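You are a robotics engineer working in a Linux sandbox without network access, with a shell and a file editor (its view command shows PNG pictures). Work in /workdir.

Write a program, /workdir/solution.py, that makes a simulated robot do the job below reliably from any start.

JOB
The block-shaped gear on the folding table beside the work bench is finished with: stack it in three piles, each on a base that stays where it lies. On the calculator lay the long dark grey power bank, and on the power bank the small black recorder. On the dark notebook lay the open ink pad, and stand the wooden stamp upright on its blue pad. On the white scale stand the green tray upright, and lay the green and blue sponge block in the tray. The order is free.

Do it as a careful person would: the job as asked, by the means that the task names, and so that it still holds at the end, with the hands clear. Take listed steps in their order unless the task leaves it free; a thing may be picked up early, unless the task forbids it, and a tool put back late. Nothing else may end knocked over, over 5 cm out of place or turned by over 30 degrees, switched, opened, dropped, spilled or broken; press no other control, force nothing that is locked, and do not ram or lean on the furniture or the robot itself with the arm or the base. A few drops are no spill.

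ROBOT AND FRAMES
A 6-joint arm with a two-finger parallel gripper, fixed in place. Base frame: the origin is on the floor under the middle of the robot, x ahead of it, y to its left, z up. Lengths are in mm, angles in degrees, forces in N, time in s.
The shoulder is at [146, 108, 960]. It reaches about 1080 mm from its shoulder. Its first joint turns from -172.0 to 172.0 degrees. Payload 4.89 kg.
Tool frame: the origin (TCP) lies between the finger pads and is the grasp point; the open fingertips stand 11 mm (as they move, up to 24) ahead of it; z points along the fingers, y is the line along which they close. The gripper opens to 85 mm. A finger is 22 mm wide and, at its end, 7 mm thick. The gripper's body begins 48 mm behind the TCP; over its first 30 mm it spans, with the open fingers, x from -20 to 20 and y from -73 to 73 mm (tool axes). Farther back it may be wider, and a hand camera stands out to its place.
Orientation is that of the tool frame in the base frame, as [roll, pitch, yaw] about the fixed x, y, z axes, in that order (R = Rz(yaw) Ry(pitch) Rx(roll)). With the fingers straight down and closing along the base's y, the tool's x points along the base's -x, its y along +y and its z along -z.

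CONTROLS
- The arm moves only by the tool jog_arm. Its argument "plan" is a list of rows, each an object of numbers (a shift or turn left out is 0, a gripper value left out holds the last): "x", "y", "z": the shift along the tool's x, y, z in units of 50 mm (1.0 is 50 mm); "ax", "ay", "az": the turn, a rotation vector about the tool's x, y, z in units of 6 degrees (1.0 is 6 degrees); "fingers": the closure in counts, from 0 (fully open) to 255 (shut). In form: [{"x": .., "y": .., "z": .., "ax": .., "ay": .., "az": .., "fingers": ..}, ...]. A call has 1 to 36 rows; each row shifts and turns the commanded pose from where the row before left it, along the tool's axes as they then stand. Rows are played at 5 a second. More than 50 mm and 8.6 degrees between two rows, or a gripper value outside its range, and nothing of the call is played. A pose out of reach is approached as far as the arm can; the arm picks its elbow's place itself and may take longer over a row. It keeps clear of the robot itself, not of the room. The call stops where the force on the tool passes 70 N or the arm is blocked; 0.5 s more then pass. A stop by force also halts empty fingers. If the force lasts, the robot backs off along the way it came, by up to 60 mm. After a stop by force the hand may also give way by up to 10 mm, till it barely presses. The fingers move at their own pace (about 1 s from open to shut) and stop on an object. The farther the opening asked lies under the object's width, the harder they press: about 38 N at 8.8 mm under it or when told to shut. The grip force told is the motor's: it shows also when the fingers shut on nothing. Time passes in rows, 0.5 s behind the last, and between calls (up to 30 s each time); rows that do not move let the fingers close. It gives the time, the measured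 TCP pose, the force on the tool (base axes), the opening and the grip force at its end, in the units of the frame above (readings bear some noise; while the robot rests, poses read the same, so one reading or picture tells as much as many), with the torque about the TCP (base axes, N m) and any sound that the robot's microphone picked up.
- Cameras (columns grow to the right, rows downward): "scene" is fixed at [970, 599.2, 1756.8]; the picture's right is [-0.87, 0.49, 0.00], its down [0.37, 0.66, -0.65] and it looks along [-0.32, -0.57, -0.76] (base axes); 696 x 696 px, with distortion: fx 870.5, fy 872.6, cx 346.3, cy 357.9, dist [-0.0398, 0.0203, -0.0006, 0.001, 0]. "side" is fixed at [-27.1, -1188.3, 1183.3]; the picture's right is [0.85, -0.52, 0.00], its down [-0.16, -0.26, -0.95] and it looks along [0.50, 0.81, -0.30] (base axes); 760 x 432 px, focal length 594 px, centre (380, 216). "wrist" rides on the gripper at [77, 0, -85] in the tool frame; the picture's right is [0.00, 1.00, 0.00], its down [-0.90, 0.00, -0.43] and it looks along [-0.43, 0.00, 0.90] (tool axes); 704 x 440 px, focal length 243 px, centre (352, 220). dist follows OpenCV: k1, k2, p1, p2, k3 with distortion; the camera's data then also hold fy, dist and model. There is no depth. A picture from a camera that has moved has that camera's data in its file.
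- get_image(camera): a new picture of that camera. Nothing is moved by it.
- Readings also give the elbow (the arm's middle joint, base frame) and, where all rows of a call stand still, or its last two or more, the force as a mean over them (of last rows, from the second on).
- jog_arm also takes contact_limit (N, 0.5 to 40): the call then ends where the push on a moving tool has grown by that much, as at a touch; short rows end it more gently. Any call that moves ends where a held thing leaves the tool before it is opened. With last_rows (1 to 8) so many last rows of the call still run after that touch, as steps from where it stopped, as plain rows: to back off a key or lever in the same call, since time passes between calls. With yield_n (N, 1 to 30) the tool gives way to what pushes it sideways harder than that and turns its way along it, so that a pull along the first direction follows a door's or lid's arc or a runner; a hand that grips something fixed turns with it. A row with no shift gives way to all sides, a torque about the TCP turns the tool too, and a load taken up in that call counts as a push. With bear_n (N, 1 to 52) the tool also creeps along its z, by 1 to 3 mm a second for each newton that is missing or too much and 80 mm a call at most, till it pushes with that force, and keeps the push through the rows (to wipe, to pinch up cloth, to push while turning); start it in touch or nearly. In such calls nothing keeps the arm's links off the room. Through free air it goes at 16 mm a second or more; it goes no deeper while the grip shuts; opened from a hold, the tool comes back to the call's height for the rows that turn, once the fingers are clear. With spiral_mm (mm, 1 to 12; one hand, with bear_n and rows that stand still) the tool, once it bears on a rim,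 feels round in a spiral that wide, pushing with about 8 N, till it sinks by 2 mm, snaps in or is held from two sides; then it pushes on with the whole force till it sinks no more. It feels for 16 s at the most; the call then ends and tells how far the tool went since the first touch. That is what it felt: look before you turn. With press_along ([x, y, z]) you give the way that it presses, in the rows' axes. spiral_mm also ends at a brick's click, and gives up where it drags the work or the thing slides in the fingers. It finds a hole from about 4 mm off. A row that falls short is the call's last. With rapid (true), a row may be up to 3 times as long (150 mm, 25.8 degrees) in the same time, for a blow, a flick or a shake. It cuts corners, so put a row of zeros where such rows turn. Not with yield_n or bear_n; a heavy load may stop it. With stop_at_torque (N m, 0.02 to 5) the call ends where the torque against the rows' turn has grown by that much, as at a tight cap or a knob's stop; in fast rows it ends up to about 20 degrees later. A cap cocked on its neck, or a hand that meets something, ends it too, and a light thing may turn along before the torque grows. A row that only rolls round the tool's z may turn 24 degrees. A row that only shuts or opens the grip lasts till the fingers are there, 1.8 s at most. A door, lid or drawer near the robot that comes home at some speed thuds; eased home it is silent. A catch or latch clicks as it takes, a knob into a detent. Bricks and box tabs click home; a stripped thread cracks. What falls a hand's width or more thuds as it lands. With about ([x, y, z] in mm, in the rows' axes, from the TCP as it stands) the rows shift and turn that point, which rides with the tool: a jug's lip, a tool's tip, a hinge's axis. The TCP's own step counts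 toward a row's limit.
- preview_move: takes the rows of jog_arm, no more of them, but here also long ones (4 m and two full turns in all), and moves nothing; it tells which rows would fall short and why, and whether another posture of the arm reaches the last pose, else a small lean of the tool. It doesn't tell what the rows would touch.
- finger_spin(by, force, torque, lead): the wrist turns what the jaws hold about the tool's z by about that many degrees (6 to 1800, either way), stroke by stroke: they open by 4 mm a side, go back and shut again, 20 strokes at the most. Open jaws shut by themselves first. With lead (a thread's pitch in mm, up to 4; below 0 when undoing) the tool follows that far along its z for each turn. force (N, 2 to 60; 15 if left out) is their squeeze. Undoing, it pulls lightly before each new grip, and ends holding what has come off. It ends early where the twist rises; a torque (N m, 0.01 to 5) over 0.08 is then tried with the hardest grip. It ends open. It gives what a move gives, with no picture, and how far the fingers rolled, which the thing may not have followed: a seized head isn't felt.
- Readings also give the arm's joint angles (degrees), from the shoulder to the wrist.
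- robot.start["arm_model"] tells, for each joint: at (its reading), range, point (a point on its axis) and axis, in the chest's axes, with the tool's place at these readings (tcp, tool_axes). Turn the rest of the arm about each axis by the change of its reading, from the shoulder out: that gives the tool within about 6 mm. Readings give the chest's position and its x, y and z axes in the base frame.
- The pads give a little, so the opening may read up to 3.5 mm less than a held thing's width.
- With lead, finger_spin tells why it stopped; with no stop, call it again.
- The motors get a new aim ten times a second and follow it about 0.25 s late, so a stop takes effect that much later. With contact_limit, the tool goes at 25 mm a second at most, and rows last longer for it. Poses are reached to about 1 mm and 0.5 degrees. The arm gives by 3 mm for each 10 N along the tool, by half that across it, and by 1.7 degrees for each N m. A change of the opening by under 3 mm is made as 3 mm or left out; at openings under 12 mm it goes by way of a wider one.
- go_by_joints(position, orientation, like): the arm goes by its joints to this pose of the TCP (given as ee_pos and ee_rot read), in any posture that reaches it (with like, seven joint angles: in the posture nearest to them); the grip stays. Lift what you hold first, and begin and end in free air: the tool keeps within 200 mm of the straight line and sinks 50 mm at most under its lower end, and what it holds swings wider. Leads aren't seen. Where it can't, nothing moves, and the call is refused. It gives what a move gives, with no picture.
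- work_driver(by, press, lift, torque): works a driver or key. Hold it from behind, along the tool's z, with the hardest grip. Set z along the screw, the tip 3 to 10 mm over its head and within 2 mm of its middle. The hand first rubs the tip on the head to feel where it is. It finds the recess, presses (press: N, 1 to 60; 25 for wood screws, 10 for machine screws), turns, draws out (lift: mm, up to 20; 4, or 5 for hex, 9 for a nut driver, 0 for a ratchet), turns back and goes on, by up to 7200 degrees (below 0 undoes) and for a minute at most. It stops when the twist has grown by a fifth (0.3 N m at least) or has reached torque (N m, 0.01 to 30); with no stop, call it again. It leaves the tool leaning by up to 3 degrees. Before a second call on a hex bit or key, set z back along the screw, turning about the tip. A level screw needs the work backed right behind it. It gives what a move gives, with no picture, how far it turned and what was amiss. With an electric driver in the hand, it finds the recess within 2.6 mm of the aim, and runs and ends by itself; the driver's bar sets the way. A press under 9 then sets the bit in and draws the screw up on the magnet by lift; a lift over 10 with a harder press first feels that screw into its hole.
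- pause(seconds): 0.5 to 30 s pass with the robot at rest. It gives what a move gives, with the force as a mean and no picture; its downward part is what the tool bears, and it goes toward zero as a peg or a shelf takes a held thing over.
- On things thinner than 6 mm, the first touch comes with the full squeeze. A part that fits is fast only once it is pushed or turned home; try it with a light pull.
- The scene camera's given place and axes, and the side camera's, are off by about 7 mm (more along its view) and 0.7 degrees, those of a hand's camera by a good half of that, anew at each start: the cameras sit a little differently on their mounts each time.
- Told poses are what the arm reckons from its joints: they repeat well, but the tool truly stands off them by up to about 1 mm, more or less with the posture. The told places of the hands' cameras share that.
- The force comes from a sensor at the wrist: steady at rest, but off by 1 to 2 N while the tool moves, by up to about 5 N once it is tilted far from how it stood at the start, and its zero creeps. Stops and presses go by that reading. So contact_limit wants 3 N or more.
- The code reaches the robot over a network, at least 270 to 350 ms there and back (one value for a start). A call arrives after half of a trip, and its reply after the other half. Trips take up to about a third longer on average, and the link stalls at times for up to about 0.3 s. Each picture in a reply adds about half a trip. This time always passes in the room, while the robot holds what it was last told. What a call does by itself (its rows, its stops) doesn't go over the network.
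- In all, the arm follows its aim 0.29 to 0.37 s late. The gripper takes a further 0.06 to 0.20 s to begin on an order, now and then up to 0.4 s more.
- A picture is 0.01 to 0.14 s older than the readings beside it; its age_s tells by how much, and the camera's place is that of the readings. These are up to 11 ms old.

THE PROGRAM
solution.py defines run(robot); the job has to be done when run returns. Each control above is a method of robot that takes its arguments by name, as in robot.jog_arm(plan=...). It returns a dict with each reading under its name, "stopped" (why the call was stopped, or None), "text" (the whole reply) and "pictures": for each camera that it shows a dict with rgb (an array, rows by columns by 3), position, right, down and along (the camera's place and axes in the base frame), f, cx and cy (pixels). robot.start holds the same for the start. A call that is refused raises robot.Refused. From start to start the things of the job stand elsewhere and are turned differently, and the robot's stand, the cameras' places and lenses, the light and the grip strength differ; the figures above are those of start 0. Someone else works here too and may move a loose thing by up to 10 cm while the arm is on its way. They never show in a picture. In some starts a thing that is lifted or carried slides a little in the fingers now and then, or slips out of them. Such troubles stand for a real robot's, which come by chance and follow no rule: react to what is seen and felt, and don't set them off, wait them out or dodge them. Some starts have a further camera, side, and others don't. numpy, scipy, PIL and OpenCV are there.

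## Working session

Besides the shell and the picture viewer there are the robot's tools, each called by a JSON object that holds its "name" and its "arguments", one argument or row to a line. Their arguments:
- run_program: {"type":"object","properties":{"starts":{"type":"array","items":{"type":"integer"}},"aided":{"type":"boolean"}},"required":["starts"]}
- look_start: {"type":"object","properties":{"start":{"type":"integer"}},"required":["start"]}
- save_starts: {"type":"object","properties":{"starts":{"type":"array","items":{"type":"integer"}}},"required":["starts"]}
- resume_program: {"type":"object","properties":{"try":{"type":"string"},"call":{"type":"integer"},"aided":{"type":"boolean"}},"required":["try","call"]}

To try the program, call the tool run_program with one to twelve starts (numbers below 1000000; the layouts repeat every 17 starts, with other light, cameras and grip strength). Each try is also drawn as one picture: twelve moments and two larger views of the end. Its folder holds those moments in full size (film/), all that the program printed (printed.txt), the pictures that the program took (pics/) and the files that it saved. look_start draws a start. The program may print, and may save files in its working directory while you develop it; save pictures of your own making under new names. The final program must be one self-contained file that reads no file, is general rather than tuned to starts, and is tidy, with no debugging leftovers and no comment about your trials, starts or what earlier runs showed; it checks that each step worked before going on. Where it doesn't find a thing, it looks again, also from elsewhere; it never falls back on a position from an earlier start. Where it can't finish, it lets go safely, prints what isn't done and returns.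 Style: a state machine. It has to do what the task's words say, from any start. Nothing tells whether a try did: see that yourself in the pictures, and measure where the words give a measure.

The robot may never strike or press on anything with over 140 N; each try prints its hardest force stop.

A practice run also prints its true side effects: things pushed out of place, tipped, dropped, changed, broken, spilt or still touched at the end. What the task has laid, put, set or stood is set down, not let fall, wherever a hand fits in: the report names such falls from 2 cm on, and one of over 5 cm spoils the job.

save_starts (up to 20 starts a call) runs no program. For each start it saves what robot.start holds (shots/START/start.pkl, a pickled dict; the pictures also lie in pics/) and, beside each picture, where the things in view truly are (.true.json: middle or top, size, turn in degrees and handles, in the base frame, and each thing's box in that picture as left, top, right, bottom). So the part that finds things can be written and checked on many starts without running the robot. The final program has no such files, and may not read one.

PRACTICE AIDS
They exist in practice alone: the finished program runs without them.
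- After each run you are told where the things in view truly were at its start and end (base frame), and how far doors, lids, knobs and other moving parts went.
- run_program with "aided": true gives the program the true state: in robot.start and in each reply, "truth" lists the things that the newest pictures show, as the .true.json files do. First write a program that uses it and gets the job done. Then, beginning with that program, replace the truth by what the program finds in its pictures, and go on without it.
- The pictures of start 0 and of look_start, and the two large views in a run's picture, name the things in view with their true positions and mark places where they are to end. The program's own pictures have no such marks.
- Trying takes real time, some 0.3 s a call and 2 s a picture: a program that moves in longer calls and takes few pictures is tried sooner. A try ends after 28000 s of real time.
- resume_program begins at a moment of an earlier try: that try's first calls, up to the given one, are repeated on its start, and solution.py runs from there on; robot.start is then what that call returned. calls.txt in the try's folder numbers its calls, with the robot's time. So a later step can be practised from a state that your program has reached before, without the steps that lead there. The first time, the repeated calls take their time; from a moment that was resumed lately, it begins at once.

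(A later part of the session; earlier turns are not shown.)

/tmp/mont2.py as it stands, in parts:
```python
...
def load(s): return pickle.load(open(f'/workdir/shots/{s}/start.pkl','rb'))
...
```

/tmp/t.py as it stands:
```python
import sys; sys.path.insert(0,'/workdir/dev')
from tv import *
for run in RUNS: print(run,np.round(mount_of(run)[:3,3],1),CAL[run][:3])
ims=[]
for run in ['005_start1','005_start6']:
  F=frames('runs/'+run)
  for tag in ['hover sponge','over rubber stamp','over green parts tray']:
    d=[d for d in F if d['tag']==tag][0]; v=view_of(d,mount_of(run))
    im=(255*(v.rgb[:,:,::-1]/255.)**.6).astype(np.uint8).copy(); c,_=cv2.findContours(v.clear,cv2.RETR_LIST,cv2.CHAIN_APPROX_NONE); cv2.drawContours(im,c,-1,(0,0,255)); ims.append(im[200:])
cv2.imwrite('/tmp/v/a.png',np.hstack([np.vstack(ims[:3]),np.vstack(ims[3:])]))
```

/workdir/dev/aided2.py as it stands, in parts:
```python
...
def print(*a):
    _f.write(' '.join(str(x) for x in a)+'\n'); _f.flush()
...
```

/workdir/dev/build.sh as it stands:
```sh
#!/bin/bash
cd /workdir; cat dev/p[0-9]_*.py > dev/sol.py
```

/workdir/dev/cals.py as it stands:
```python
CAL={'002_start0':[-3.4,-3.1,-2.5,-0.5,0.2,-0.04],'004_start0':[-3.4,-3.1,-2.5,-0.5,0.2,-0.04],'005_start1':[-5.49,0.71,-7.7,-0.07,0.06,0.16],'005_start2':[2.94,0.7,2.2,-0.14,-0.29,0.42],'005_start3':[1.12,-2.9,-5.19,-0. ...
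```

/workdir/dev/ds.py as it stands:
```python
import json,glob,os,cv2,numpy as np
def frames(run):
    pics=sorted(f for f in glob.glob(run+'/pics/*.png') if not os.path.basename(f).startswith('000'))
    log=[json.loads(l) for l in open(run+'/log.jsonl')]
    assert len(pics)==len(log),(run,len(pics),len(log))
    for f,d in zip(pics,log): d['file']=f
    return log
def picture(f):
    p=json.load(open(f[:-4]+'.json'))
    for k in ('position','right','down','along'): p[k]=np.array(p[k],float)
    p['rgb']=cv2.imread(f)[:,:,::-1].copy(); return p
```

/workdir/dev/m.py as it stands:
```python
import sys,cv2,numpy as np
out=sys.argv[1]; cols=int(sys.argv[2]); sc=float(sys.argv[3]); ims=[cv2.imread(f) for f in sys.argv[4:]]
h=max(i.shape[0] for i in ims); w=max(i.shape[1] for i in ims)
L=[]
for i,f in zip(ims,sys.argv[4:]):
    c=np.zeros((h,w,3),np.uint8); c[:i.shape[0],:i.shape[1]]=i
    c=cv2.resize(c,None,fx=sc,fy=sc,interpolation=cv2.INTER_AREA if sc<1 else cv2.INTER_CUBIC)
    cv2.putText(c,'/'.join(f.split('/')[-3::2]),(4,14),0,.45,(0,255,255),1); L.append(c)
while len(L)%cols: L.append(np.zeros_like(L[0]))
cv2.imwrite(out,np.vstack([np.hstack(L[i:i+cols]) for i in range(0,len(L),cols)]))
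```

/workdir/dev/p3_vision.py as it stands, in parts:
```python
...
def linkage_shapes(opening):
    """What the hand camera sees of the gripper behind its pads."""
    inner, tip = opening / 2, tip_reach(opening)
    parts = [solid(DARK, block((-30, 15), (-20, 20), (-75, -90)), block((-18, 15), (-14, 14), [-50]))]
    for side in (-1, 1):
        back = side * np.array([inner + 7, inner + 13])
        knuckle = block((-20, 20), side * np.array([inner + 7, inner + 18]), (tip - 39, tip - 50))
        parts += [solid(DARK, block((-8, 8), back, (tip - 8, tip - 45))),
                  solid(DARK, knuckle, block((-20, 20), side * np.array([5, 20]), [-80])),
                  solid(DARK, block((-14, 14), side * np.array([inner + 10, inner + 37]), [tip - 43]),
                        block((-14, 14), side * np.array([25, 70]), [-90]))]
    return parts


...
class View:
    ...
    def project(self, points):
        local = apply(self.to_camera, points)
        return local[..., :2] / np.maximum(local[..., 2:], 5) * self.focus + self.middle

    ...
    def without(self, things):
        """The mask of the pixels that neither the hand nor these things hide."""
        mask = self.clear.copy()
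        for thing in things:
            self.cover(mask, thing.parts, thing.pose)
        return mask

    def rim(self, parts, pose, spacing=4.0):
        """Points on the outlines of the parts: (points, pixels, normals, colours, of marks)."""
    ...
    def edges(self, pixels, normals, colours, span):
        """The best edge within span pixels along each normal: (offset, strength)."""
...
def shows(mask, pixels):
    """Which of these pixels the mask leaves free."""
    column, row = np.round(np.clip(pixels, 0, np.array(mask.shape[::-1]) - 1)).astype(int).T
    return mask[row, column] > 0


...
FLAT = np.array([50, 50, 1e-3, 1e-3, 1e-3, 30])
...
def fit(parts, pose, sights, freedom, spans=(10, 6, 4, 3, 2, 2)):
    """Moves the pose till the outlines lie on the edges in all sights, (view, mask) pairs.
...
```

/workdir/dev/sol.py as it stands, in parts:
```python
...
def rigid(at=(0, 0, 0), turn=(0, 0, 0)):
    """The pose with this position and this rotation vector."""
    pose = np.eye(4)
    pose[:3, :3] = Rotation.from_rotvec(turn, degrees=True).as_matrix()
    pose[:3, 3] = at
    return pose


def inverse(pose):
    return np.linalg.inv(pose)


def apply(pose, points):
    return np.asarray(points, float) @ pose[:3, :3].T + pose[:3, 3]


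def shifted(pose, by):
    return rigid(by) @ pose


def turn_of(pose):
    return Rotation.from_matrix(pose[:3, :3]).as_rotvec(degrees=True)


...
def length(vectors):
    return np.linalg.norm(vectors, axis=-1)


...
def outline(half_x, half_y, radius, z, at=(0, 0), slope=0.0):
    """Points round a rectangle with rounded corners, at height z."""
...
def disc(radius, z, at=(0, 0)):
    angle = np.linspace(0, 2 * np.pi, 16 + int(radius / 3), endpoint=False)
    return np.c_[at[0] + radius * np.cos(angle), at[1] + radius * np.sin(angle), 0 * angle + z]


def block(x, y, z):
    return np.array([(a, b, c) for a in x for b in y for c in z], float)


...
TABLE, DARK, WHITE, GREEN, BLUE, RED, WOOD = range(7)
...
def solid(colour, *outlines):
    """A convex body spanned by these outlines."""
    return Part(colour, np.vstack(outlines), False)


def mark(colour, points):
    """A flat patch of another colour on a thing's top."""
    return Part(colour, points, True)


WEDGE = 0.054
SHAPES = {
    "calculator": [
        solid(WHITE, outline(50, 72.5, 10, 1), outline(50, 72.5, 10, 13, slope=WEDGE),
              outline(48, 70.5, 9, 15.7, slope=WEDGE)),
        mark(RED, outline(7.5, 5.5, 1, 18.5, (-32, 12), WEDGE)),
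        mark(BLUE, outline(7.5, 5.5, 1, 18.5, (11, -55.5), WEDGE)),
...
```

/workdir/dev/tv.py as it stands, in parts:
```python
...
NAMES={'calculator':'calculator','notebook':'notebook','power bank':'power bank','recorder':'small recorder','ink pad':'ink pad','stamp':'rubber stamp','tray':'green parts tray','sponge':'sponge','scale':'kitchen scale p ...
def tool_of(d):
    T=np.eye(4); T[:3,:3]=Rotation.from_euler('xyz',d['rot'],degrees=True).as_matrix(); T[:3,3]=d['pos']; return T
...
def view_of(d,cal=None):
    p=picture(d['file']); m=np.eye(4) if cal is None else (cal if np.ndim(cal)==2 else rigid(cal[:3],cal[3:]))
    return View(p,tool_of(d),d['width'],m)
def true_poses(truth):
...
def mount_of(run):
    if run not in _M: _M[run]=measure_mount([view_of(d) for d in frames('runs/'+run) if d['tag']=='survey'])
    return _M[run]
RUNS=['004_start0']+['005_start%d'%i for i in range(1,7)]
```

View /tmp/v/a.png

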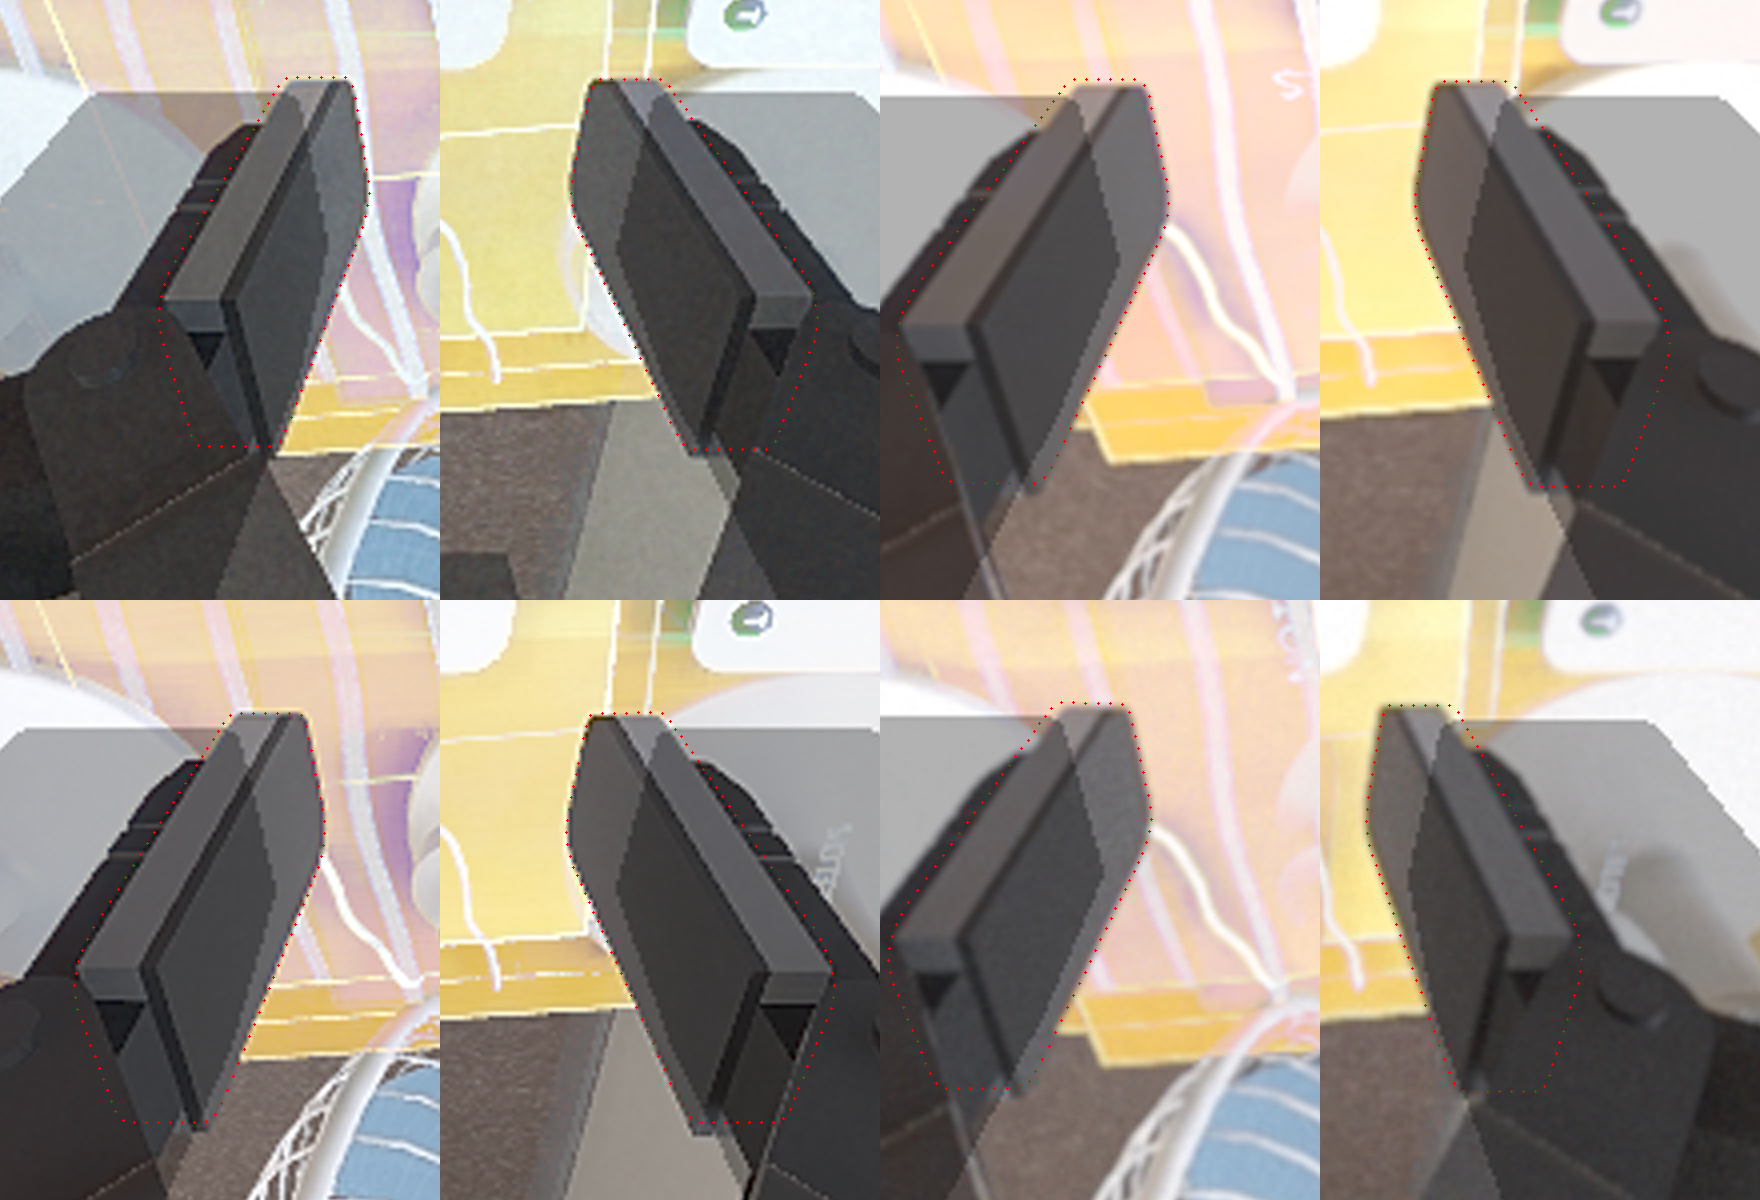

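```bash
cd /workdir && sed -i "s/if d\['tag'\]=='survey'\])/if d['tag']=='survey' and d['cam']=='wrist'])/" dev/tv.py && python /tmp/t.py && echo ok
```

```text
004_start0 [-3.8 -1.5 -3.2] [-3.4, -3.1, -2.5]
005_start1 [-5.2 -0.5 -5.3] [-5.49, 0.71, -7.7]
005_start2 [2.  0.9 2.8] [2.94, 0.7, 2.2]
005_start3 [ 1.2 -4.  -2.4] [1.12, -2.9, -5.19]
005_start4 [-2.  -3.   2.2] [-1.65, -2.85, 1.14]
005_start5 [ 6.4 -2.5 -3.3] [6.66, -2.52, -4.4]
005_start6 [-2.3 -0.8  8.5] [-2.97, -0.08, 6.59]
ok
```

View /tmp/v/a.png

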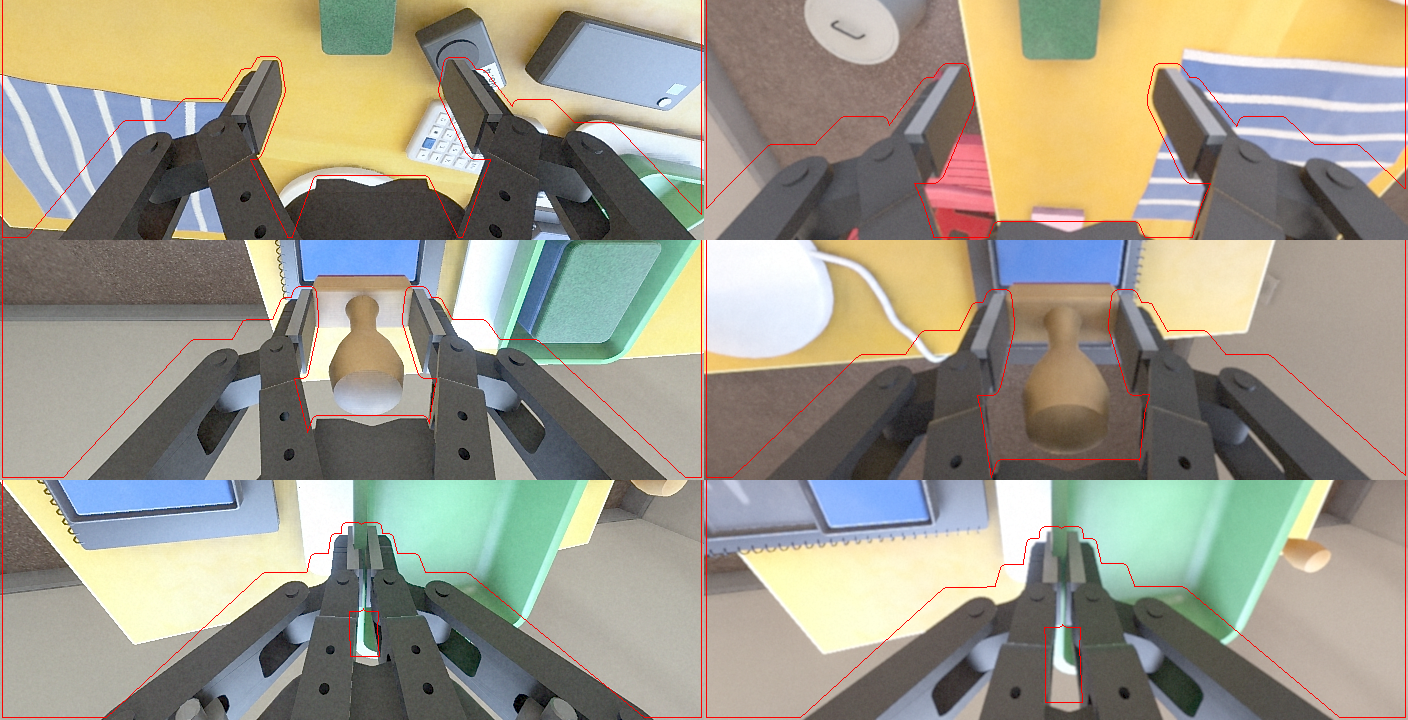

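```bash
cd /workdir && python - <<'E'
s=open('dev/p3_vision.py').read()
s=s.replace("parts = [solid(DARK, block((-30, 15), (-20, 20), (-75, -90)), block((-18, 15), (-14, 14), [-50]))]","parts = [solid(DARK, block((-15, 15), (-15, 15), [-50]), block((-15, 15), (-30, 30), [-75]))]")
s=s.replace("side * np.array([inner + 7, inner + 18]), (tip - 39, tip - 50))","side * np.array([inner + 7, inner + 17]), (tip - 42, tip - 50))")
s=s.replace("side * np.array([inner + 10, inner + 37]), [tip - 43]),","side * np.array([inner + 10, inner + 34]), [tip - 46]),")
open('dev/p3_vision.py','w').write(s)
E
dev/build.sh
cat >> dev/tv.py <<'E'
class T_:
    def __init__(s,n,p): s.name=n; s.parts=SHAPES[n]; s.pose=p
def held_name(d):
    t=d['tag'].split(' ',1)
    if t[0] in('lifted','held','mid','over','set'): return {v:k for k,v in NAMES.items()}[t[1]]
def occluders(TP,n):
    z=TP[n][0][2,3]; top=lambda k:apply(TP[k][0],np.vstack([p.points for p in SHAPES[k]]))[:,2].max()
    return [T_(k,TP[k][0]) for k in TP if k!=n and top(k)>top(n)]
E
cat > dev/t_fit.py <<'E'
import sys,time; sys.path.insert(0,'/workdir/dev')
from tv import *
rng=np.random.default_rng(0); R={}; t0=time.time(); nf=0
for run in RUNS:
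  m=mount_of(run)
  for d in frames('runs/'+run):
    if d['cam']!='wrist' or d['tag'].split()[0] not in('survey','hover','near','around','placed','over'): continue
    v=view_of(d,m); TP=true_poses(d['truth'])
    for n,(P,tilt) in TP.items():
        if tilt>0.5 or n==held_name(d): continue
        if P[2,3]>701 and n in('power bank','recorder'): continue
        mask=v.without(occluders(TP,n)); pts,pix,*_=v.rim(SHAPES[n],P)
        dist=length(P[:3,3]-v.eye)
        if shows(mask,pix).mean()<.55 or dist>480: continue
        P0=rigid(P[:3,3]+[*rng.normal(0,2.5,2),0],[0,0,rng.normal(0,2)])@shifted(P,-P[:3,3])
        Q=fit(SHAPES[n],P0,[(v,mask)],FLAT); nf+=1
        E=inverse(P)@Q; e=apply(inverse(v.tool),Q[:3,3])-apply(inverse(v.tool),P[:3,3])
        R.setdefault((n,dist<260),[]).append([*E[:2,3],turn_of(E)[2],*e[:2]])
        if length(E[:2,3])>6: print('   bad',run,d['file'][-13:],d['tag'],n,np.round(E[:2,3],1),round(turn_of(E)[2],1),round(dist))
print(nf,time.time()-t0)
for k in sorted(R):
    a=np.array(R[k]); print(f'{k[0]:11s}',['far ','near'][int(k[1])],len(a),'median',np.round(np.median(a,0),1),'p90',np.round(np.percentile(abs(a[:,:3]),90,0),1),'max',np.round(abs(a[:,:3]).max(0),1))
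E
python dev/t_fit.py | tail -50
```

```text
   bad 005_start2 230_wrist.png placed small recorder scale [-2.4  9.3] 0.7 383
   bad 005_start2 234_wrist.png hover rubber stamp sponge [8.8 2.5] 0.3 306
   bad 005_start2 237_wrist.png near rubber stamp sponge [16.7 -2.1] 0.3 288
   bad 005_start3 108_wrist.png over sponge stamp [-5.6  6.7] -11.3 266
   bad 005_start3 116_wrist.png placed sponge stamp [-4.2  5. ] -6.9 302
   bad 005_start3 204_wrist.png placed rubber stamp sponge [-2.   7.7] -3.9 454
   bad 005_start4 060_wrist.png over green parts tray stamp [10.2 -1.5] -3.9 377
   bad 005_start4 069_wrist.png placed green parts tray stamp [ 6.6 -1.6] -4.9 401
   bad 005_start4 089_wrist.png over sponge stamp [ 7.8 -2.2] -6.5 331
   bad 005_start4 097_wrist.png placed sponge stamp [ 5.9 -2.2] -6.2 359
   bad 005_start4 124_wrist.png placed power bank sponge [-2.8 15.9] -0.3 405
   bad 005_start4 124_wrist.png placed power bank scale [-0.4 10.1] -0.3 404
   bad 005_start4 151_wrist.png placed small recorder sponge [-3.  17.3] -1.6 404
   bad 005_start4 151_wrist.png placed small recorder scale [-0.5 10.3] -0.3 404
   bad 005_start4 156_wrist.png hover rubber stamp sponge [7.9 1.9] 0.0 308
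   bad 005_start5 060_wrist.png over green parts tray stamp [ -4.1 -10.6] 0.3 361
   bad 005_start5 068_wrist.png placed green parts tray stamp [-3.  -5.5] 17.2 387
   bad 005_start5 124_wrist.png placed power bank tray [0.8 7.6] 0.6 393
   bad 005_start5 124_wrist.png placed power bank sponge [-3.5 16.9] 0.4 390
   bad 005_start5 124_wrist.png placed power bank scale [-1.2  9.4] 0.4 389
   bad 005_start5 129_wrist.png hover small recorder sponge [14.6 11. ] 4.3 433
   bad 005_start5 150_wrist.png placed small recorder sponge [-3.6 17.7] 1.0 390
   bad 005_start5 150_wrist.png placed small recorder scale [-1.2  9.6] 0.4 390
   bad 005_start5 155_wrist.png hover rubber stamp sponge [19.6  3.5] 0.0 348
   bad 005_start6 152_wrist.png placed small recorder tray [5.  4.8] -0.2 383
   bad 005_start6 152_wrist.png placed small recorder sponge [-2.8 21.3] -0.1 381
   bad 005_start6 152_wrist.png placed small recorder scale [ 1.3 11.4] -0.3 378
   bad 005_start6 156_wrist.png hover rubber stamp sponge [9.4 1.4] -0.7 327
   bad 005_start6 158_wrist.png near rubber stamp sponge [11.  -1.5] 12.2 310
   bad 005_start6 170_wrist.png over rubber stamp notebook [ 0.3 -8.5] -0.2 230
   bad 005_start6 177_wrist.png placed rubber stamp notebook [  0.5 -11. ] -0.2 261
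575 9.992681980133057
calculator  far  35 median [0.2 0.4 0.1 0.2 0.2] p90 [2.6 2.1 0.5] max [5.1 3.9 0.9]
calculator  near 2 median [ 0.5  0.8  1.2 -0.2  0.7] p90 [1.2 1.1 2.3] max [1.3 1.1 2.6]
ink pad     far  26 median [-0.4 -0.5  0.1  0.1 -0.5] p90 [2.5 3.9 1.6] max [4.1 5.1 2.8]
ink pad     near 51 median [ 0.  -0.5  0.   0.6 -0.2] p90 [1.7 2.1 0.8] max [2.8 4.3 1.5]
notebook    far  35 median [ 0.7 -0.7  0.3  1.  -0.3] p90 [4.  3.  0.6] max [ 5.1 11.   1. ]
notebook    near 17 median [0.3 0.3 0.4 0.6 0.6] p90 [1.5 2.9 0.5] max [2.8 8.5 1. ]
power bank  far  24 median [ 0.5 -1.  -0.1  0.4 -0.1] p90 [3.2 2.5 0.9] max [4.  2.9 1.3]
power bank  near 26 median [ 0.4 -0.2  0.1 -0.4  0. ] p90 [2.6 1.9 1.4] max [4.9 2.4 4.6]
recorder    far  25 median [ 0.5 -0.4  0.3  0.5  0.3] p90 [2.4 2.5 0.7] max [2.8 4.6 1. ]
recorder    near 29 median [ 0.1 -0.2  0.1  0.3 -0.1] p90 [1.3 1.1 1.1] max [2.9 2.6 3.4]
scale       far  39 median [-0.5  0.1  0.1 -0.1 -0.2] p90 [2.2 9.7 0.4] max [ 3.6 11.4  0.7]
scale       near 23 median [-0.5 -0.2 -0.   0.6 -0.3] p90 [1.6 1.3 0.4] max [2.1 2.2 0.5]
sponge      far  48 median [1.1 2.4 0.1 0.1 1. ] p90 [ 9.6 15.   3.6] max [19.6 21.3 12.2]
sponge      near 39 median [ 1.   1.4 -0.1  1.5  0.7] p90 [2.4 3.1 1.1] max [13.3  4.2  4.2]
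stamp       far  39 median [-0.7 -0.6 -3.1  1.9 -2. ] p90 [ 8.8  5.3 13. ] max [13.  10.6 27.3]
stamp       near 32 median [-0.1 -0.4  0.3 -0.3 -0.2] p90 [1.8 3.8 8.4] max [ 2.5  4.5 10.3]
tray        far  39 median [ 0.1 -1.2  0.   0.9 -0.4] p90 [2.4 4.3 2.1] max [5.  7.6 7.3]
tray        near 46 median [-0.3  0.1 -0.   0.3 -0.4] p90 [1.3 1.3 0.3] max [5.8 1.6 0.5]
```

```bash
cd /workdir && cat > dev/t_over.py <<'E'
import sys; sys.path.insert(0,'/workdir/dev')
from tv import *
def crop(v,n,P,size=400,extra=None):
    pts,pix,*_=v.rim(SHAPES[n],P); c=(pix.min(0)+pix.max(0))/2; h=(pix.max(0)-pix.min(0)).max()/2+8; s=size/2/h
    A=np.array([[s,0,size/2-s*c[0]],[0,s,size/2-s*c[1]]]); im=cv2.warpAffine((255*(v.rgb[:,:,::-1]/255.)**.8).astype(np.uint8),A,(size,size),flags=cv2.INTER_CUBIC)
    for p in pix: cv2.circle(im,tuple(np.round(A@[*p,1]).astype(int).tolist()),1,(0,0,255),-1)
    if extra is not None:
        for p in v.rim(SHAPES[n],extra)[1]: cv2.circle(im,tuple(np.round(A@[*p,1]).astype(int).tolist()),1,(255,0,255),-1)
    return im
if __name__=='__main__':
  run=sys.argv[1]; m=mount_of(run); F=[d for d in frames('runs/'+run) if d['cam']=='wrist']; ims=[]
  for n in NAMES:
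    c=[]
    for d in F:
        TP=true_poses(d['truth'])
        if n not in TP or n==held_name(d) or TP[n][1]>.5 or TP[n][0][2,3]>701: continue
        v=view_of(d,m); P=TP[n][0]; pts,pix,*_=v.rim(SHAPES[n],P); f=shows(v.without(occluders(TP,n)),pix).mean()
        if f>.75: c.append((length(P[:3,3]-v.eye),v,P))
        if len(c)>5: break
    c.sort(key=lambda x:x[0]); ims.append(crop(c[0][1],n,c[0][2],440))
  cv2.imwrite('/tmp/v/a.png',np.vstack([np.hstack(ims[i:i+3]) for i in(0,3,6)]))
E
python dev/t_over.py 005_start4
```

```text
(no output)
```

View /tmp/v/a.png

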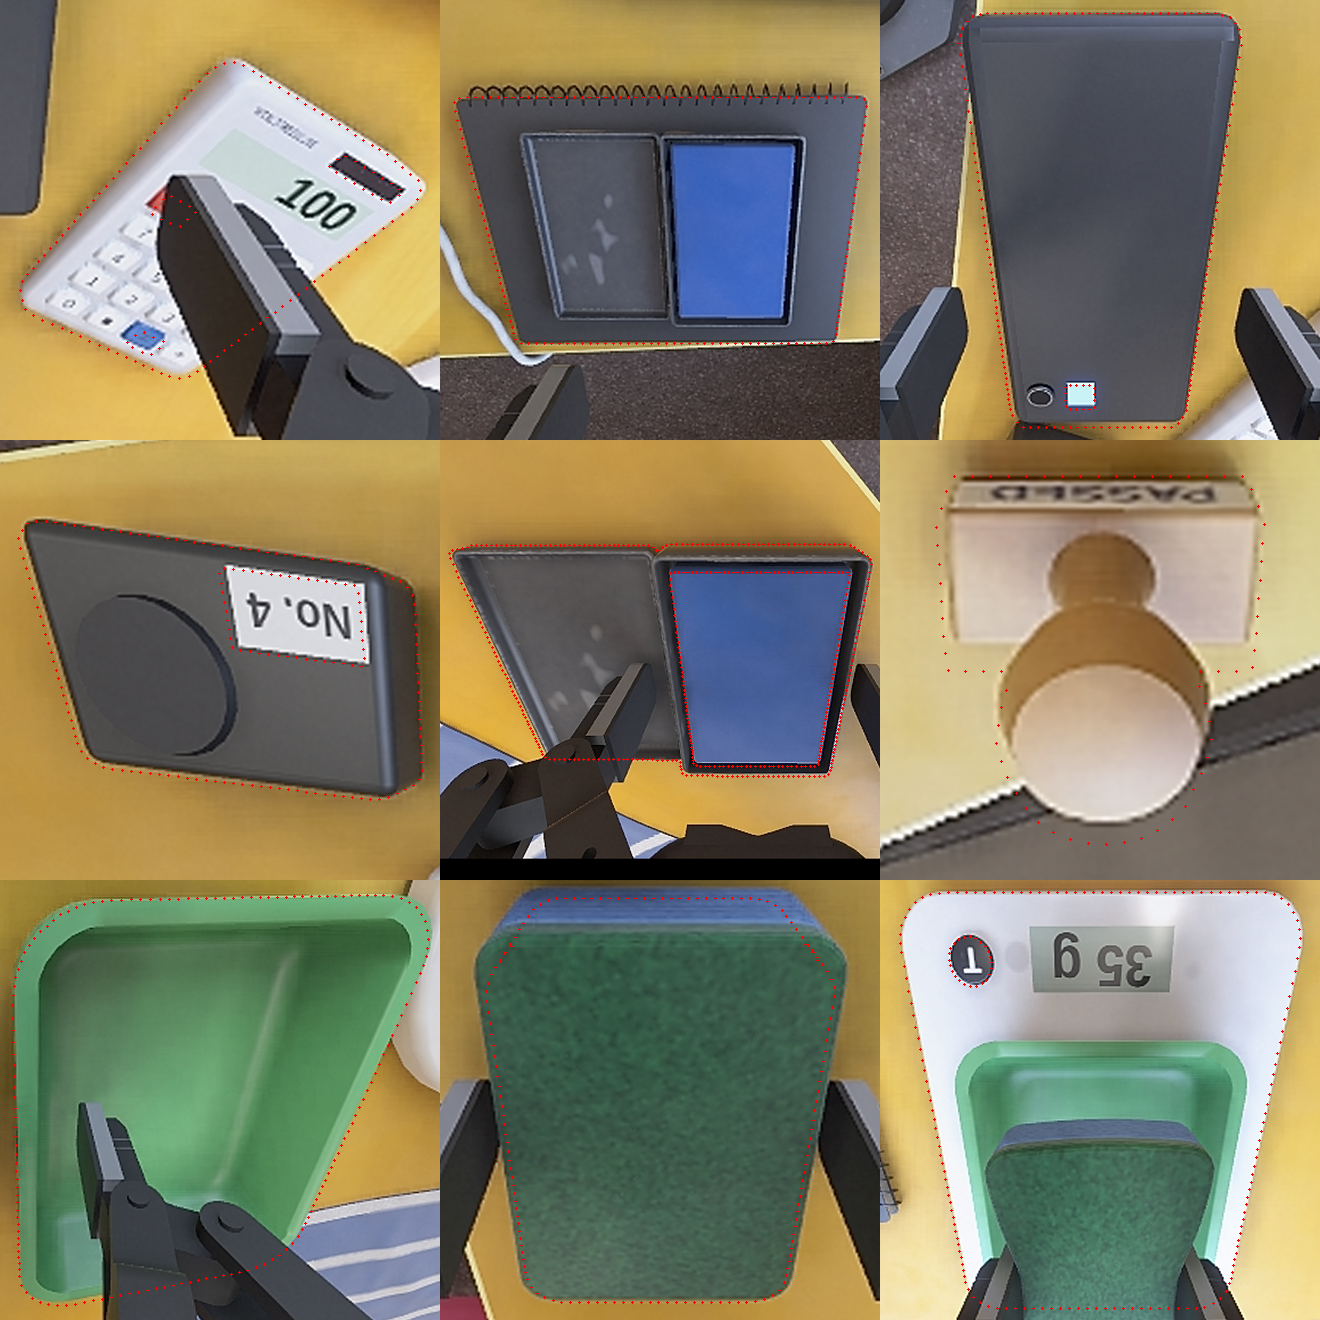

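```bash
cd /workdir && cat > dev/t_dims.py <<'E'
import sys,time,pickle; sys.path.insert(0,'/workdir/dev')
from tv import *
from scipy.optimize import least_squares
W=WEDGE
DEF={
'calculator':([50,72.5,10,13,48,70.5,15.7,7.5,5.5,-32,12,11,-55.5,17,3.7,22,62.5],lambda a,b,r,h,c,d,H,kx,ky,x1,y1,x2,y2,sx,sy,x3,y3:[solid(WHITE,outline(a,b,r,1),outline(a,b,r,h,slope=W),outline(c,d,r-1,H,slope=W)),mark(RED,outline(kx,ky,1,18.5,(x1,y1),W)),mark(BLUE,outline(kx,ky,1,18.5,(x2,y2),W)),mark(DARK,outline(sx,sy,1,15.7,(x3,y3),W))]),
'notebook':([74,105,2,12],lambda a,b,x,h:[solid(DARK,outline(a,b,4,0,(x,0)),outline(a,b,4,h,(x,0)))]),
'scale':([82,107,85,110,20,14,9,55,-85.5],lambda a,b,c,d,r,h,R,x,y:[solid(WHITE,outline(a,b,r,3),outline(c,d,r,h),outline(c-1,d-1,r,18)),mark(DARK,disc(R,19,(x,y)))]),
'power bank':([39,82.5,8,5,23,35,78.5,6,7,7.7,59.5],lambda a,b,r,l,h,c,d,mx,my,x,y:[solid(DARK,outline(a-3,b-3,r-3,0),outline(a,b,r,l),outline(a,b,r,h),outline(c,d,r-3,28)),mark(WHITE,outline(mx,my,1,28,(x,y)))]),
'recorder':([30,45,6,3,25,27,42,28,9.2,17.2,15.7,-23.2],lambda a,b,r,l,h,c,d,H,mx,my,x,y:[solid(DARK,outline(a-2,b-2,r-2,0),outline(a,b,r,l),outline(a,b,r,h),outline(c,d,r-2,H)),mark(WHITE,outline(mx,my,1,H,(x,y)))]),
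'ink pad':([54.5,35.5,37,7,55,36,-36,15,49,30,14],lambda a,b,y,h,c,d,Y,H,e,f,z:[solid(DARK,outline(a,b,3,0,(0,y)),outline(a,b,3,h,(0,y))),solid(DARK,outline(c,d,3,0,(0,Y)),outline(c,d,3,H,(0,Y))),mark(BLUE,outline(e,f,1,z,(0,Y)))]),
'stamp':([25,12,2,21,8,7,40,13.5,54,13,60,12,66],lambda a,b,l,h,r0,r1,z1,r2,z2,r3,z3,r4,z4:[solid(WOOD,outline(a,b,1,l),outline(a,b,1,h)),solid(WOOD,disc(r0,h),disc(r1,z1)),solid(WOOD,disc(r1,z1),disc(r2,z2),disc(r3,z3),disc(r4,z4))]),
'tray':([62,47,73,58,22,33,35],lambda a,b,c,d,r,l,h:[solid(GREEN,outline(a,b,14,0),outline(c,d,r,l),outline(c,d,r,h))]),
'sponge':([31,46,9,1,24,32],lambda a,b,r,l,m,h:[solid(BLUE,outline(a,b,r,l),outline(a,b,r,m)),solid(GREEN,outline(a,b,r,m),outline(a,b,r,h))])}
par={n:np.array(DEF[n][0],float) for n in DEF}; dm={r:np.zeros(6) for r in RUNS}
M={r:mount_of(r) for r in RUNS}
def collect():
  obs=[]
  for run in RUNS:
    for d in frames('runs/'+run):
        if d['cam']!='wrist' or d['tag'].split()[0] not in('survey','hover','near','around','placed'): continue
        v=view_of(d,M[run]@rigid(dm[run][:3],dm[run][3:])); TP=true_poses(d['truth'])
        for n,(P,tilt) in TP.items():
            if tilt>0.5 or P[2,3]>701 or length(P[:3,3]-v.eye)>400: continue
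            parts=DEF[n][1](*par[n]); mask=v.without(occluders(TP,n)); pts,pix,nor,col,mk=v.rim(parts,P,7); ok=shows(mask,pix)
            if ok.mean()<.4: continue
            off,st=v.edges(pix[ok],nor[ok],col[ok],4); g=st>.3
            if g.sum()<8: continue
            tgt=(pix[ok]+off[:,None]*nor[ok])[g]; N=nor[ok][g]
            sup=np.stack([(v.project(apply(P,p.points))@N.T).max(0) for p in parts]); k=np.argmin(abs(sup-(pix[ok][g]*N).sum(1)),0)
            obs.append((run,n,v.told@M[run],P,tgt,N,k))
  return obs
def res(o,parts,d):
    run,n,C,P,tgt,N,k=o; T=inverse(C@rigid(d[:3],d[3:]))@P; out=np.zeros(len(k))
    for j,p in enumerate(parts):
        s=k==j
        if s.any():
            L=apply(T,p.points); px=L[:,:2]/np.maximum(L[:,2:],5)*242.6+[351.5,219.5]; out[s]=(tgt[s]*N[s]).sum(1)-(px@N[s].T).max(0)
    return out
for it in range(3):
    obs=collect()
    for sub in range(2):
      for run in RUNS:
        O=[o for o in obs if o[0]==run]; PT={n:DEF[n][1](*par[n]) for n in DEF}
        dm[run]=least_squares(lambda d:np.concatenate([res(o,PT[o[1]],d) for o in O]),dm[run],loss='cauchy',f_scale=.7,max_nfev=6,diff_step=None).x
      for n in DEF:
        O=[o for o in obs if o[1]==n]
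        def f(x):
            parts=DEF[n][1](*x); return np.concatenate([res(o,parts,dm[o[0]]) for o in O]+[(x-DEF[n][0])*1.5])
        r=least_squares(f,par[n],loss='soft_l1',f_scale=.5,max_nfev=6); par[n]=r.x
        if it==2 and sub: print(n,len(O),np.round(r.x,1).tolist(),'med',round(np.median(abs(r.fun)),2))
for run in RUNS:
    T=tool_of(frames('runs/'+run)[0]); v=view_of(frames('runs/'+run)[0],M[run]); D=rigid(dm[run][:3],dm[run][3:])
    print(run,np.round(dm[run],2),'tcp err',np.round(apply(inverse(T)@v.camera@D@inverse(v.camera),T[:3,3]),1))
pickle.dump({r:M[r]@rigid(dm[r][:3],dm[r][3:]) for r in RUNS},open('dev/best_mounts.pkl','wb'))
E
time python dev/t_dims.py
```

```text
calculator 39 [49.9, 72.4, 7.6, 14.2, 48.2, 70.8, 15.5, 8.7, 6.1, -34.2, 12.5, 9.5, -54.5, 16.7, 3.6, 22.2, 62.2] med 0.38
notebook 38 [74.5, 105.1, 2.8, 11.4] med 0.46
scale 47 [78.1, 104.4, 85.2, 110.2, 20.2, 15.5, 9.0, 54.9, -86.0] med 0.37
power bank 41 [38.3, 82.0, 6.9, 4.5, 23.0, 34.1, 77.4, 5.8, 6.8, 8.3, 58.8] med 0.38
recorder 55 [29.5, 44.6, 4.3, 2.9, 26.1, 27.3, 40.6, 29.8, 9.2, 17.2, 16.1, -24.0] med 0.36
ink pad 27 [54.1, 34.7, 36.3, 8.6, 53.6, 35.7, -36.3, 16.1, 49.8, 31.0, 13.4] med 0.37
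stamp 48 [25.7, 12.4, 0.9, 15.8, 6.3, 6.1, 33.5, 14.3, 54.6, 13.4, 60.0, 12.0, 64.5] med 0.46
tray 28 [61.7, 46.8, 73.2, 58.1, 19.0, 33.7, 34.5] med 0.34
sponge 50 [32.2, 47.4, 7.2, 1.2, 24.6, 30.4] med 0.34
004_start0 [ 0.28 -1.28 -0.3  -0.57  0.17  0.06] tcp err [ 0.4  0.6 -0.5]
005_start1 [-0.42 -0.3  -0.   -0.14  0.11  0.18] tcp err [ 0.  -0.3 -0.1]
005_start2 [ 0.67 -0.05 -1.4  -0.21 -0.23  0.39] tcp err [ 0.4  0.  -1.5]
005_start3 [-0.16 -0.23 -0.58 -0.26  0.28  0.05] tcp err [ 0.1  0.4 -0.8]
005_start4 [ 0.12 -0.41 -0.37 -0.37 -0.19 -0.14] tcp err [ 0.  -0.1 -0.7]
005_start5 [ 0.31  0.18 -0.73  0.07 -0.09  0.3 ] tcp err [ 0.3 -0.1 -0.6]
005_start6 [-0.67  0.23 -1.46  0.36  0.01 -0.25] tcp err [ 0.9 -0.5 -0.9]
real	0m32.168s
user	0m44.957s
sys	0m0.372s
```

```bash
cd /workdir
python - <<'E'
import pickle,numpy as np
for s in range(17):
    d=pickle.load(open(f'shots/{s}/start.pkl','rb'))
    if s==0: print(d['arm_model']); print(d.keys())
    m=d['arm_model']; print(s,d['ee_pos'],d['ee_rot'],d['chest position'],np.round(d['chest axes'][0],3),d['joint angles'],list(d['pictures']))
E
grep -h INHAND runs/005_start[123]/out.txt | grep -i "ink" | head -30; cat runs/005_start2/printed.txt | tail -5
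```

```text
{'at': [-38.75, -12.77, 0.0, 123.26, 110.52, 90.03, -38.76], 'range': [[-170.0, 170.0], [-95.0, 112.0], [0.0, 0.0], [2.0, 164.0], [-66.0, 273.0], [-170.0, 170.0], [-175.0, 175.0]], 'point': [[60.0, 0.0, 0.0], [146.4, 107.6, 0.0], [146.4, 107.6, 0.0], [-8.9, 64.2, 414.5], [277.5, -165.6, 277.3], [357.0, -66.6, 277.3], [435.0, -129.2, 177.3]], 'axis': [[0.0, 0.0, 1.0], [0.6259, 0.7799, 0.0], [0.0, 0.0, 0.0], [0.6259, 0.7799, 0.0], [-0.6259, -0.7799, 0.0], [-0.7799, 0.6259, -0.0006], [0.0002, -0.0008, -1.0]], 'slides': [False, False, False, False, False, False, False], 'tcp': [435.0, -129.3, 35.3], 'tool_axes': [[-1.0, -0.0002, -0.0002], [-0.0002, 1.0, -0.0008], [0.0002, -0.0008, -1.0]]}
dict_keys(['stopped', 'text', 't', 'ee_pos', 'ee_rot', 'ft_force', 'wrist_torque', 'width', 'grasp_force', 'joint angles', 'elbow', 'chest position', 'chest axes', 'pictures', 'arm_model'])
0 [435.0, -129.5, 995.4] [180.0, 0.0, 180.0] [-0.0, 0.2, 959.9] [ 1. -0.  0.] [-38.8, -12.8, 0.0, 123.3, 110.5, 90.0, -38.8] ['scene', 'wrist', 'side']
1 [319.9, -306.0, 969.8] [180.0, 0.1, -180.0] [-0.2, 0.1, 960.1] [ 1. -0.  0.] [-69.2, -10.4, 0.0, 125.5, 115.2, 90.0, -69.2] ['scene', 'wrist', 'side']
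2 [569.3, -12.5, 929.2] [179.9, -0.1, -179.9] [0.0, -0.0, 959.9] [1. 0. 0.] [-16.7, 8.2, 0.0, 114.1, 122.1, 89.9, -16.8] ['scene', 'wrist', 'side']
3 [560.8, 1.4, 1019.2] [-180.0, 0.0, -180.0] [0.1, 0.1, 960.0] [1. 0. 0.] [-15.3, 1.4, 0.0, 106.9, 108.3, 90.0, -15.4] ['scene', 'wrist', 'side']
4 [283.0, -392.4, 1000.0] [-180.0, 0.0, -180.0] [-0.1, -0.0, 960.1] [ 1. -0.  0.] [-77.6, -4.7, 0.0, 115.8, 111.2, 90.0, -77.6] ['scene', 'wrist', 'side']
5 [372.8, -329.7, 958.6] [-180.0, 0.0, 180.0] [0.2, 0.1, 959.9] [1. 0. 0.] [-63.6, -1.6, 0.0, 119.6, 118.0, 90.0, -63.6] ['scene', 'wrist', 'side']
6 [403.9, -406.1, 999.1] [-180.0, 0.0, 180.0] [0.1, 0.1, 960.1] [1. 0. 0.] [-64.3, 6.6, 0.0, 104.5, 111.1, 90.0, -64.3] ['scene', 'wrist', 'side']
7 [378.5, -490.3, 955.0] [-180.0, 0.0, -180.0] [0.1, 0.0, 960.0] [1. 0. 0.] [-70.2, 15.9, 0.0, 100.1, 116.0, 90.0, -70.2] ['scene', 'wrist', 'side']
8 [631.8, 114.8, 1011.9] [-180.0, 0.0, 179.9] [-0.2, -0.1, 960.0] [ 1. -0.  0.] [-1.9, 12.9, 0.0, 95.0, 107.8, 90.0, -1.9] ['scene', 'wrist', 'side']
9 [607.7, 151.5, 944.9] [-180.0, 0.0, -180.0] [-0.2, 0.1, 960.0] [1. 0. 0.] [1.8, 14.5, 0.0, 103.6, 118.1, 90.0, 1.8] ['scene', 'wrist', 'side']
10 [531.8, 175.4, 975.8] [179.9, 0.0, -180.0] [-0.0, 0.0, 960.0] [ 1. -0.  0.] [4.9, 4.1, 0.0, 111.0, 115.0, 89.9, 4.9] ['scene', 'wrist', 'side']
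11 [558.5, -141.3, 940.5] [180.0, 0.0, -180.0] [0.0, 0.1, 959.9] [ 1. -0.  0.] [-30.8, 8.4, 0.0, 111.9, 120.3, 90.0, -30.8] ['scene', 'wrist', 'side']
12 [500.7, 217.7, 939.2] [180.0, 0.0, -179.9] [-0.0, 0.1, 960.1] [1. 0. 0.] [10.4, 5.0, 0.0, 116.0, 121.1, 90.0, 10.4] ['scene', 'wrist', 'side']
13 [640.4, 71.1, 964.2] [180.0, 0.0, 180.0] [-0.0, -0.1, 959.9] [ 1. -0.  0.] [-6.2, 15.4, 0.0, 99.2, 114.7, 90.0, -6.2] ['scene', 'wrist', 'side']
14 [532.3, -66.9, 929.3] [180.0, 0.0, 179.9] [-0.2, 0.1, 959.9] [1. 0. 0.] [-24.3, 3.9, 0.0, 119.0, 122.8, 90.0, -24.3] ['scene', 'wrist', 'side']
15 [437.9, -472.4, 973.5] [180.0, 0.0, 180.0] [-0.1, 0.1, 960.0] [ 1. -0.  0.] [-64.1, 17.5, 0.0, 95.0, 112.5, 90.0, -64.1] ['scene', 'wrist', 'side']
16 [409.8, -403.4, 991.4] [180.0, 0.0, -180.0] [0.0, 0.0, 960.0] [1. 0. 0.] [-63.6, 7.3, 0.0, 104.9, 112.2, 90.0, -63.6] ['scene', 'wrist', 'side']
  INHAND lifted ink pad [ -0. -36.  17.] tilt 0 w 72.4
  INHAND mid ink pad [  0. -36.  17.] tilt 0 w 72.4
  INHAND over ink pad [  0. -36.  17.] tilt 0 w 72.4
  INHAND set ink pad [  0. -36.  17.] tilt 0 w 72.4
  INHAND lifted ink pad [-2. 36. 16.] tilt 0 w 72.5
  INHAND mid ink pad [-3. 36. 19.] tilt 1 w 72.5
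  INHAND over ink pad [-3. 43. 84.] tilt 0 w 35.5
  INHAND lost ink pad [-3. 43. 84.] tilt 0 w 35.5
  INHAND lifted ink pad [-0. 36. 16.] tilt 0 w 72.5
  INHAND mid ink pad [-37.  46.  78.] tilt 0 w 3.5
  INHAND lost ink pad [-37.  46.  78.] tilt 0 w 3.5
  INHAND lifted ink pad [ 1. 36. 16.] tilt 0 w 72.5
  INHAND mid ink pad [ 0. 36. 16.] tilt 0 w 72.5
  INHAND over ink pad [ 0. 37. 15.] tilt 0 w 72.5
  INHAND set ink pad [ 0. 36. 15.] tilt 0 w 72.5
  INHAND lifted ink pad [ -1. -36.  16.] tilt 0 w 72.4
  INHAND mid ink pad [ -17. -125.   67.] tilt 13 w 2.0
  INHAND lost ink pad [ -17. -125.   67.] tilt 13 w 2.0
```

```bash
cd /workdir && python dev/m.py /tmp/v/a.png 4 0.5 $(for s in 1 2 3 4 5 6 7 8 9 10 11 12 13 14 15 16; do ls shots/$s/pics/*wrist.png; done)
```

```text
(no output)
```

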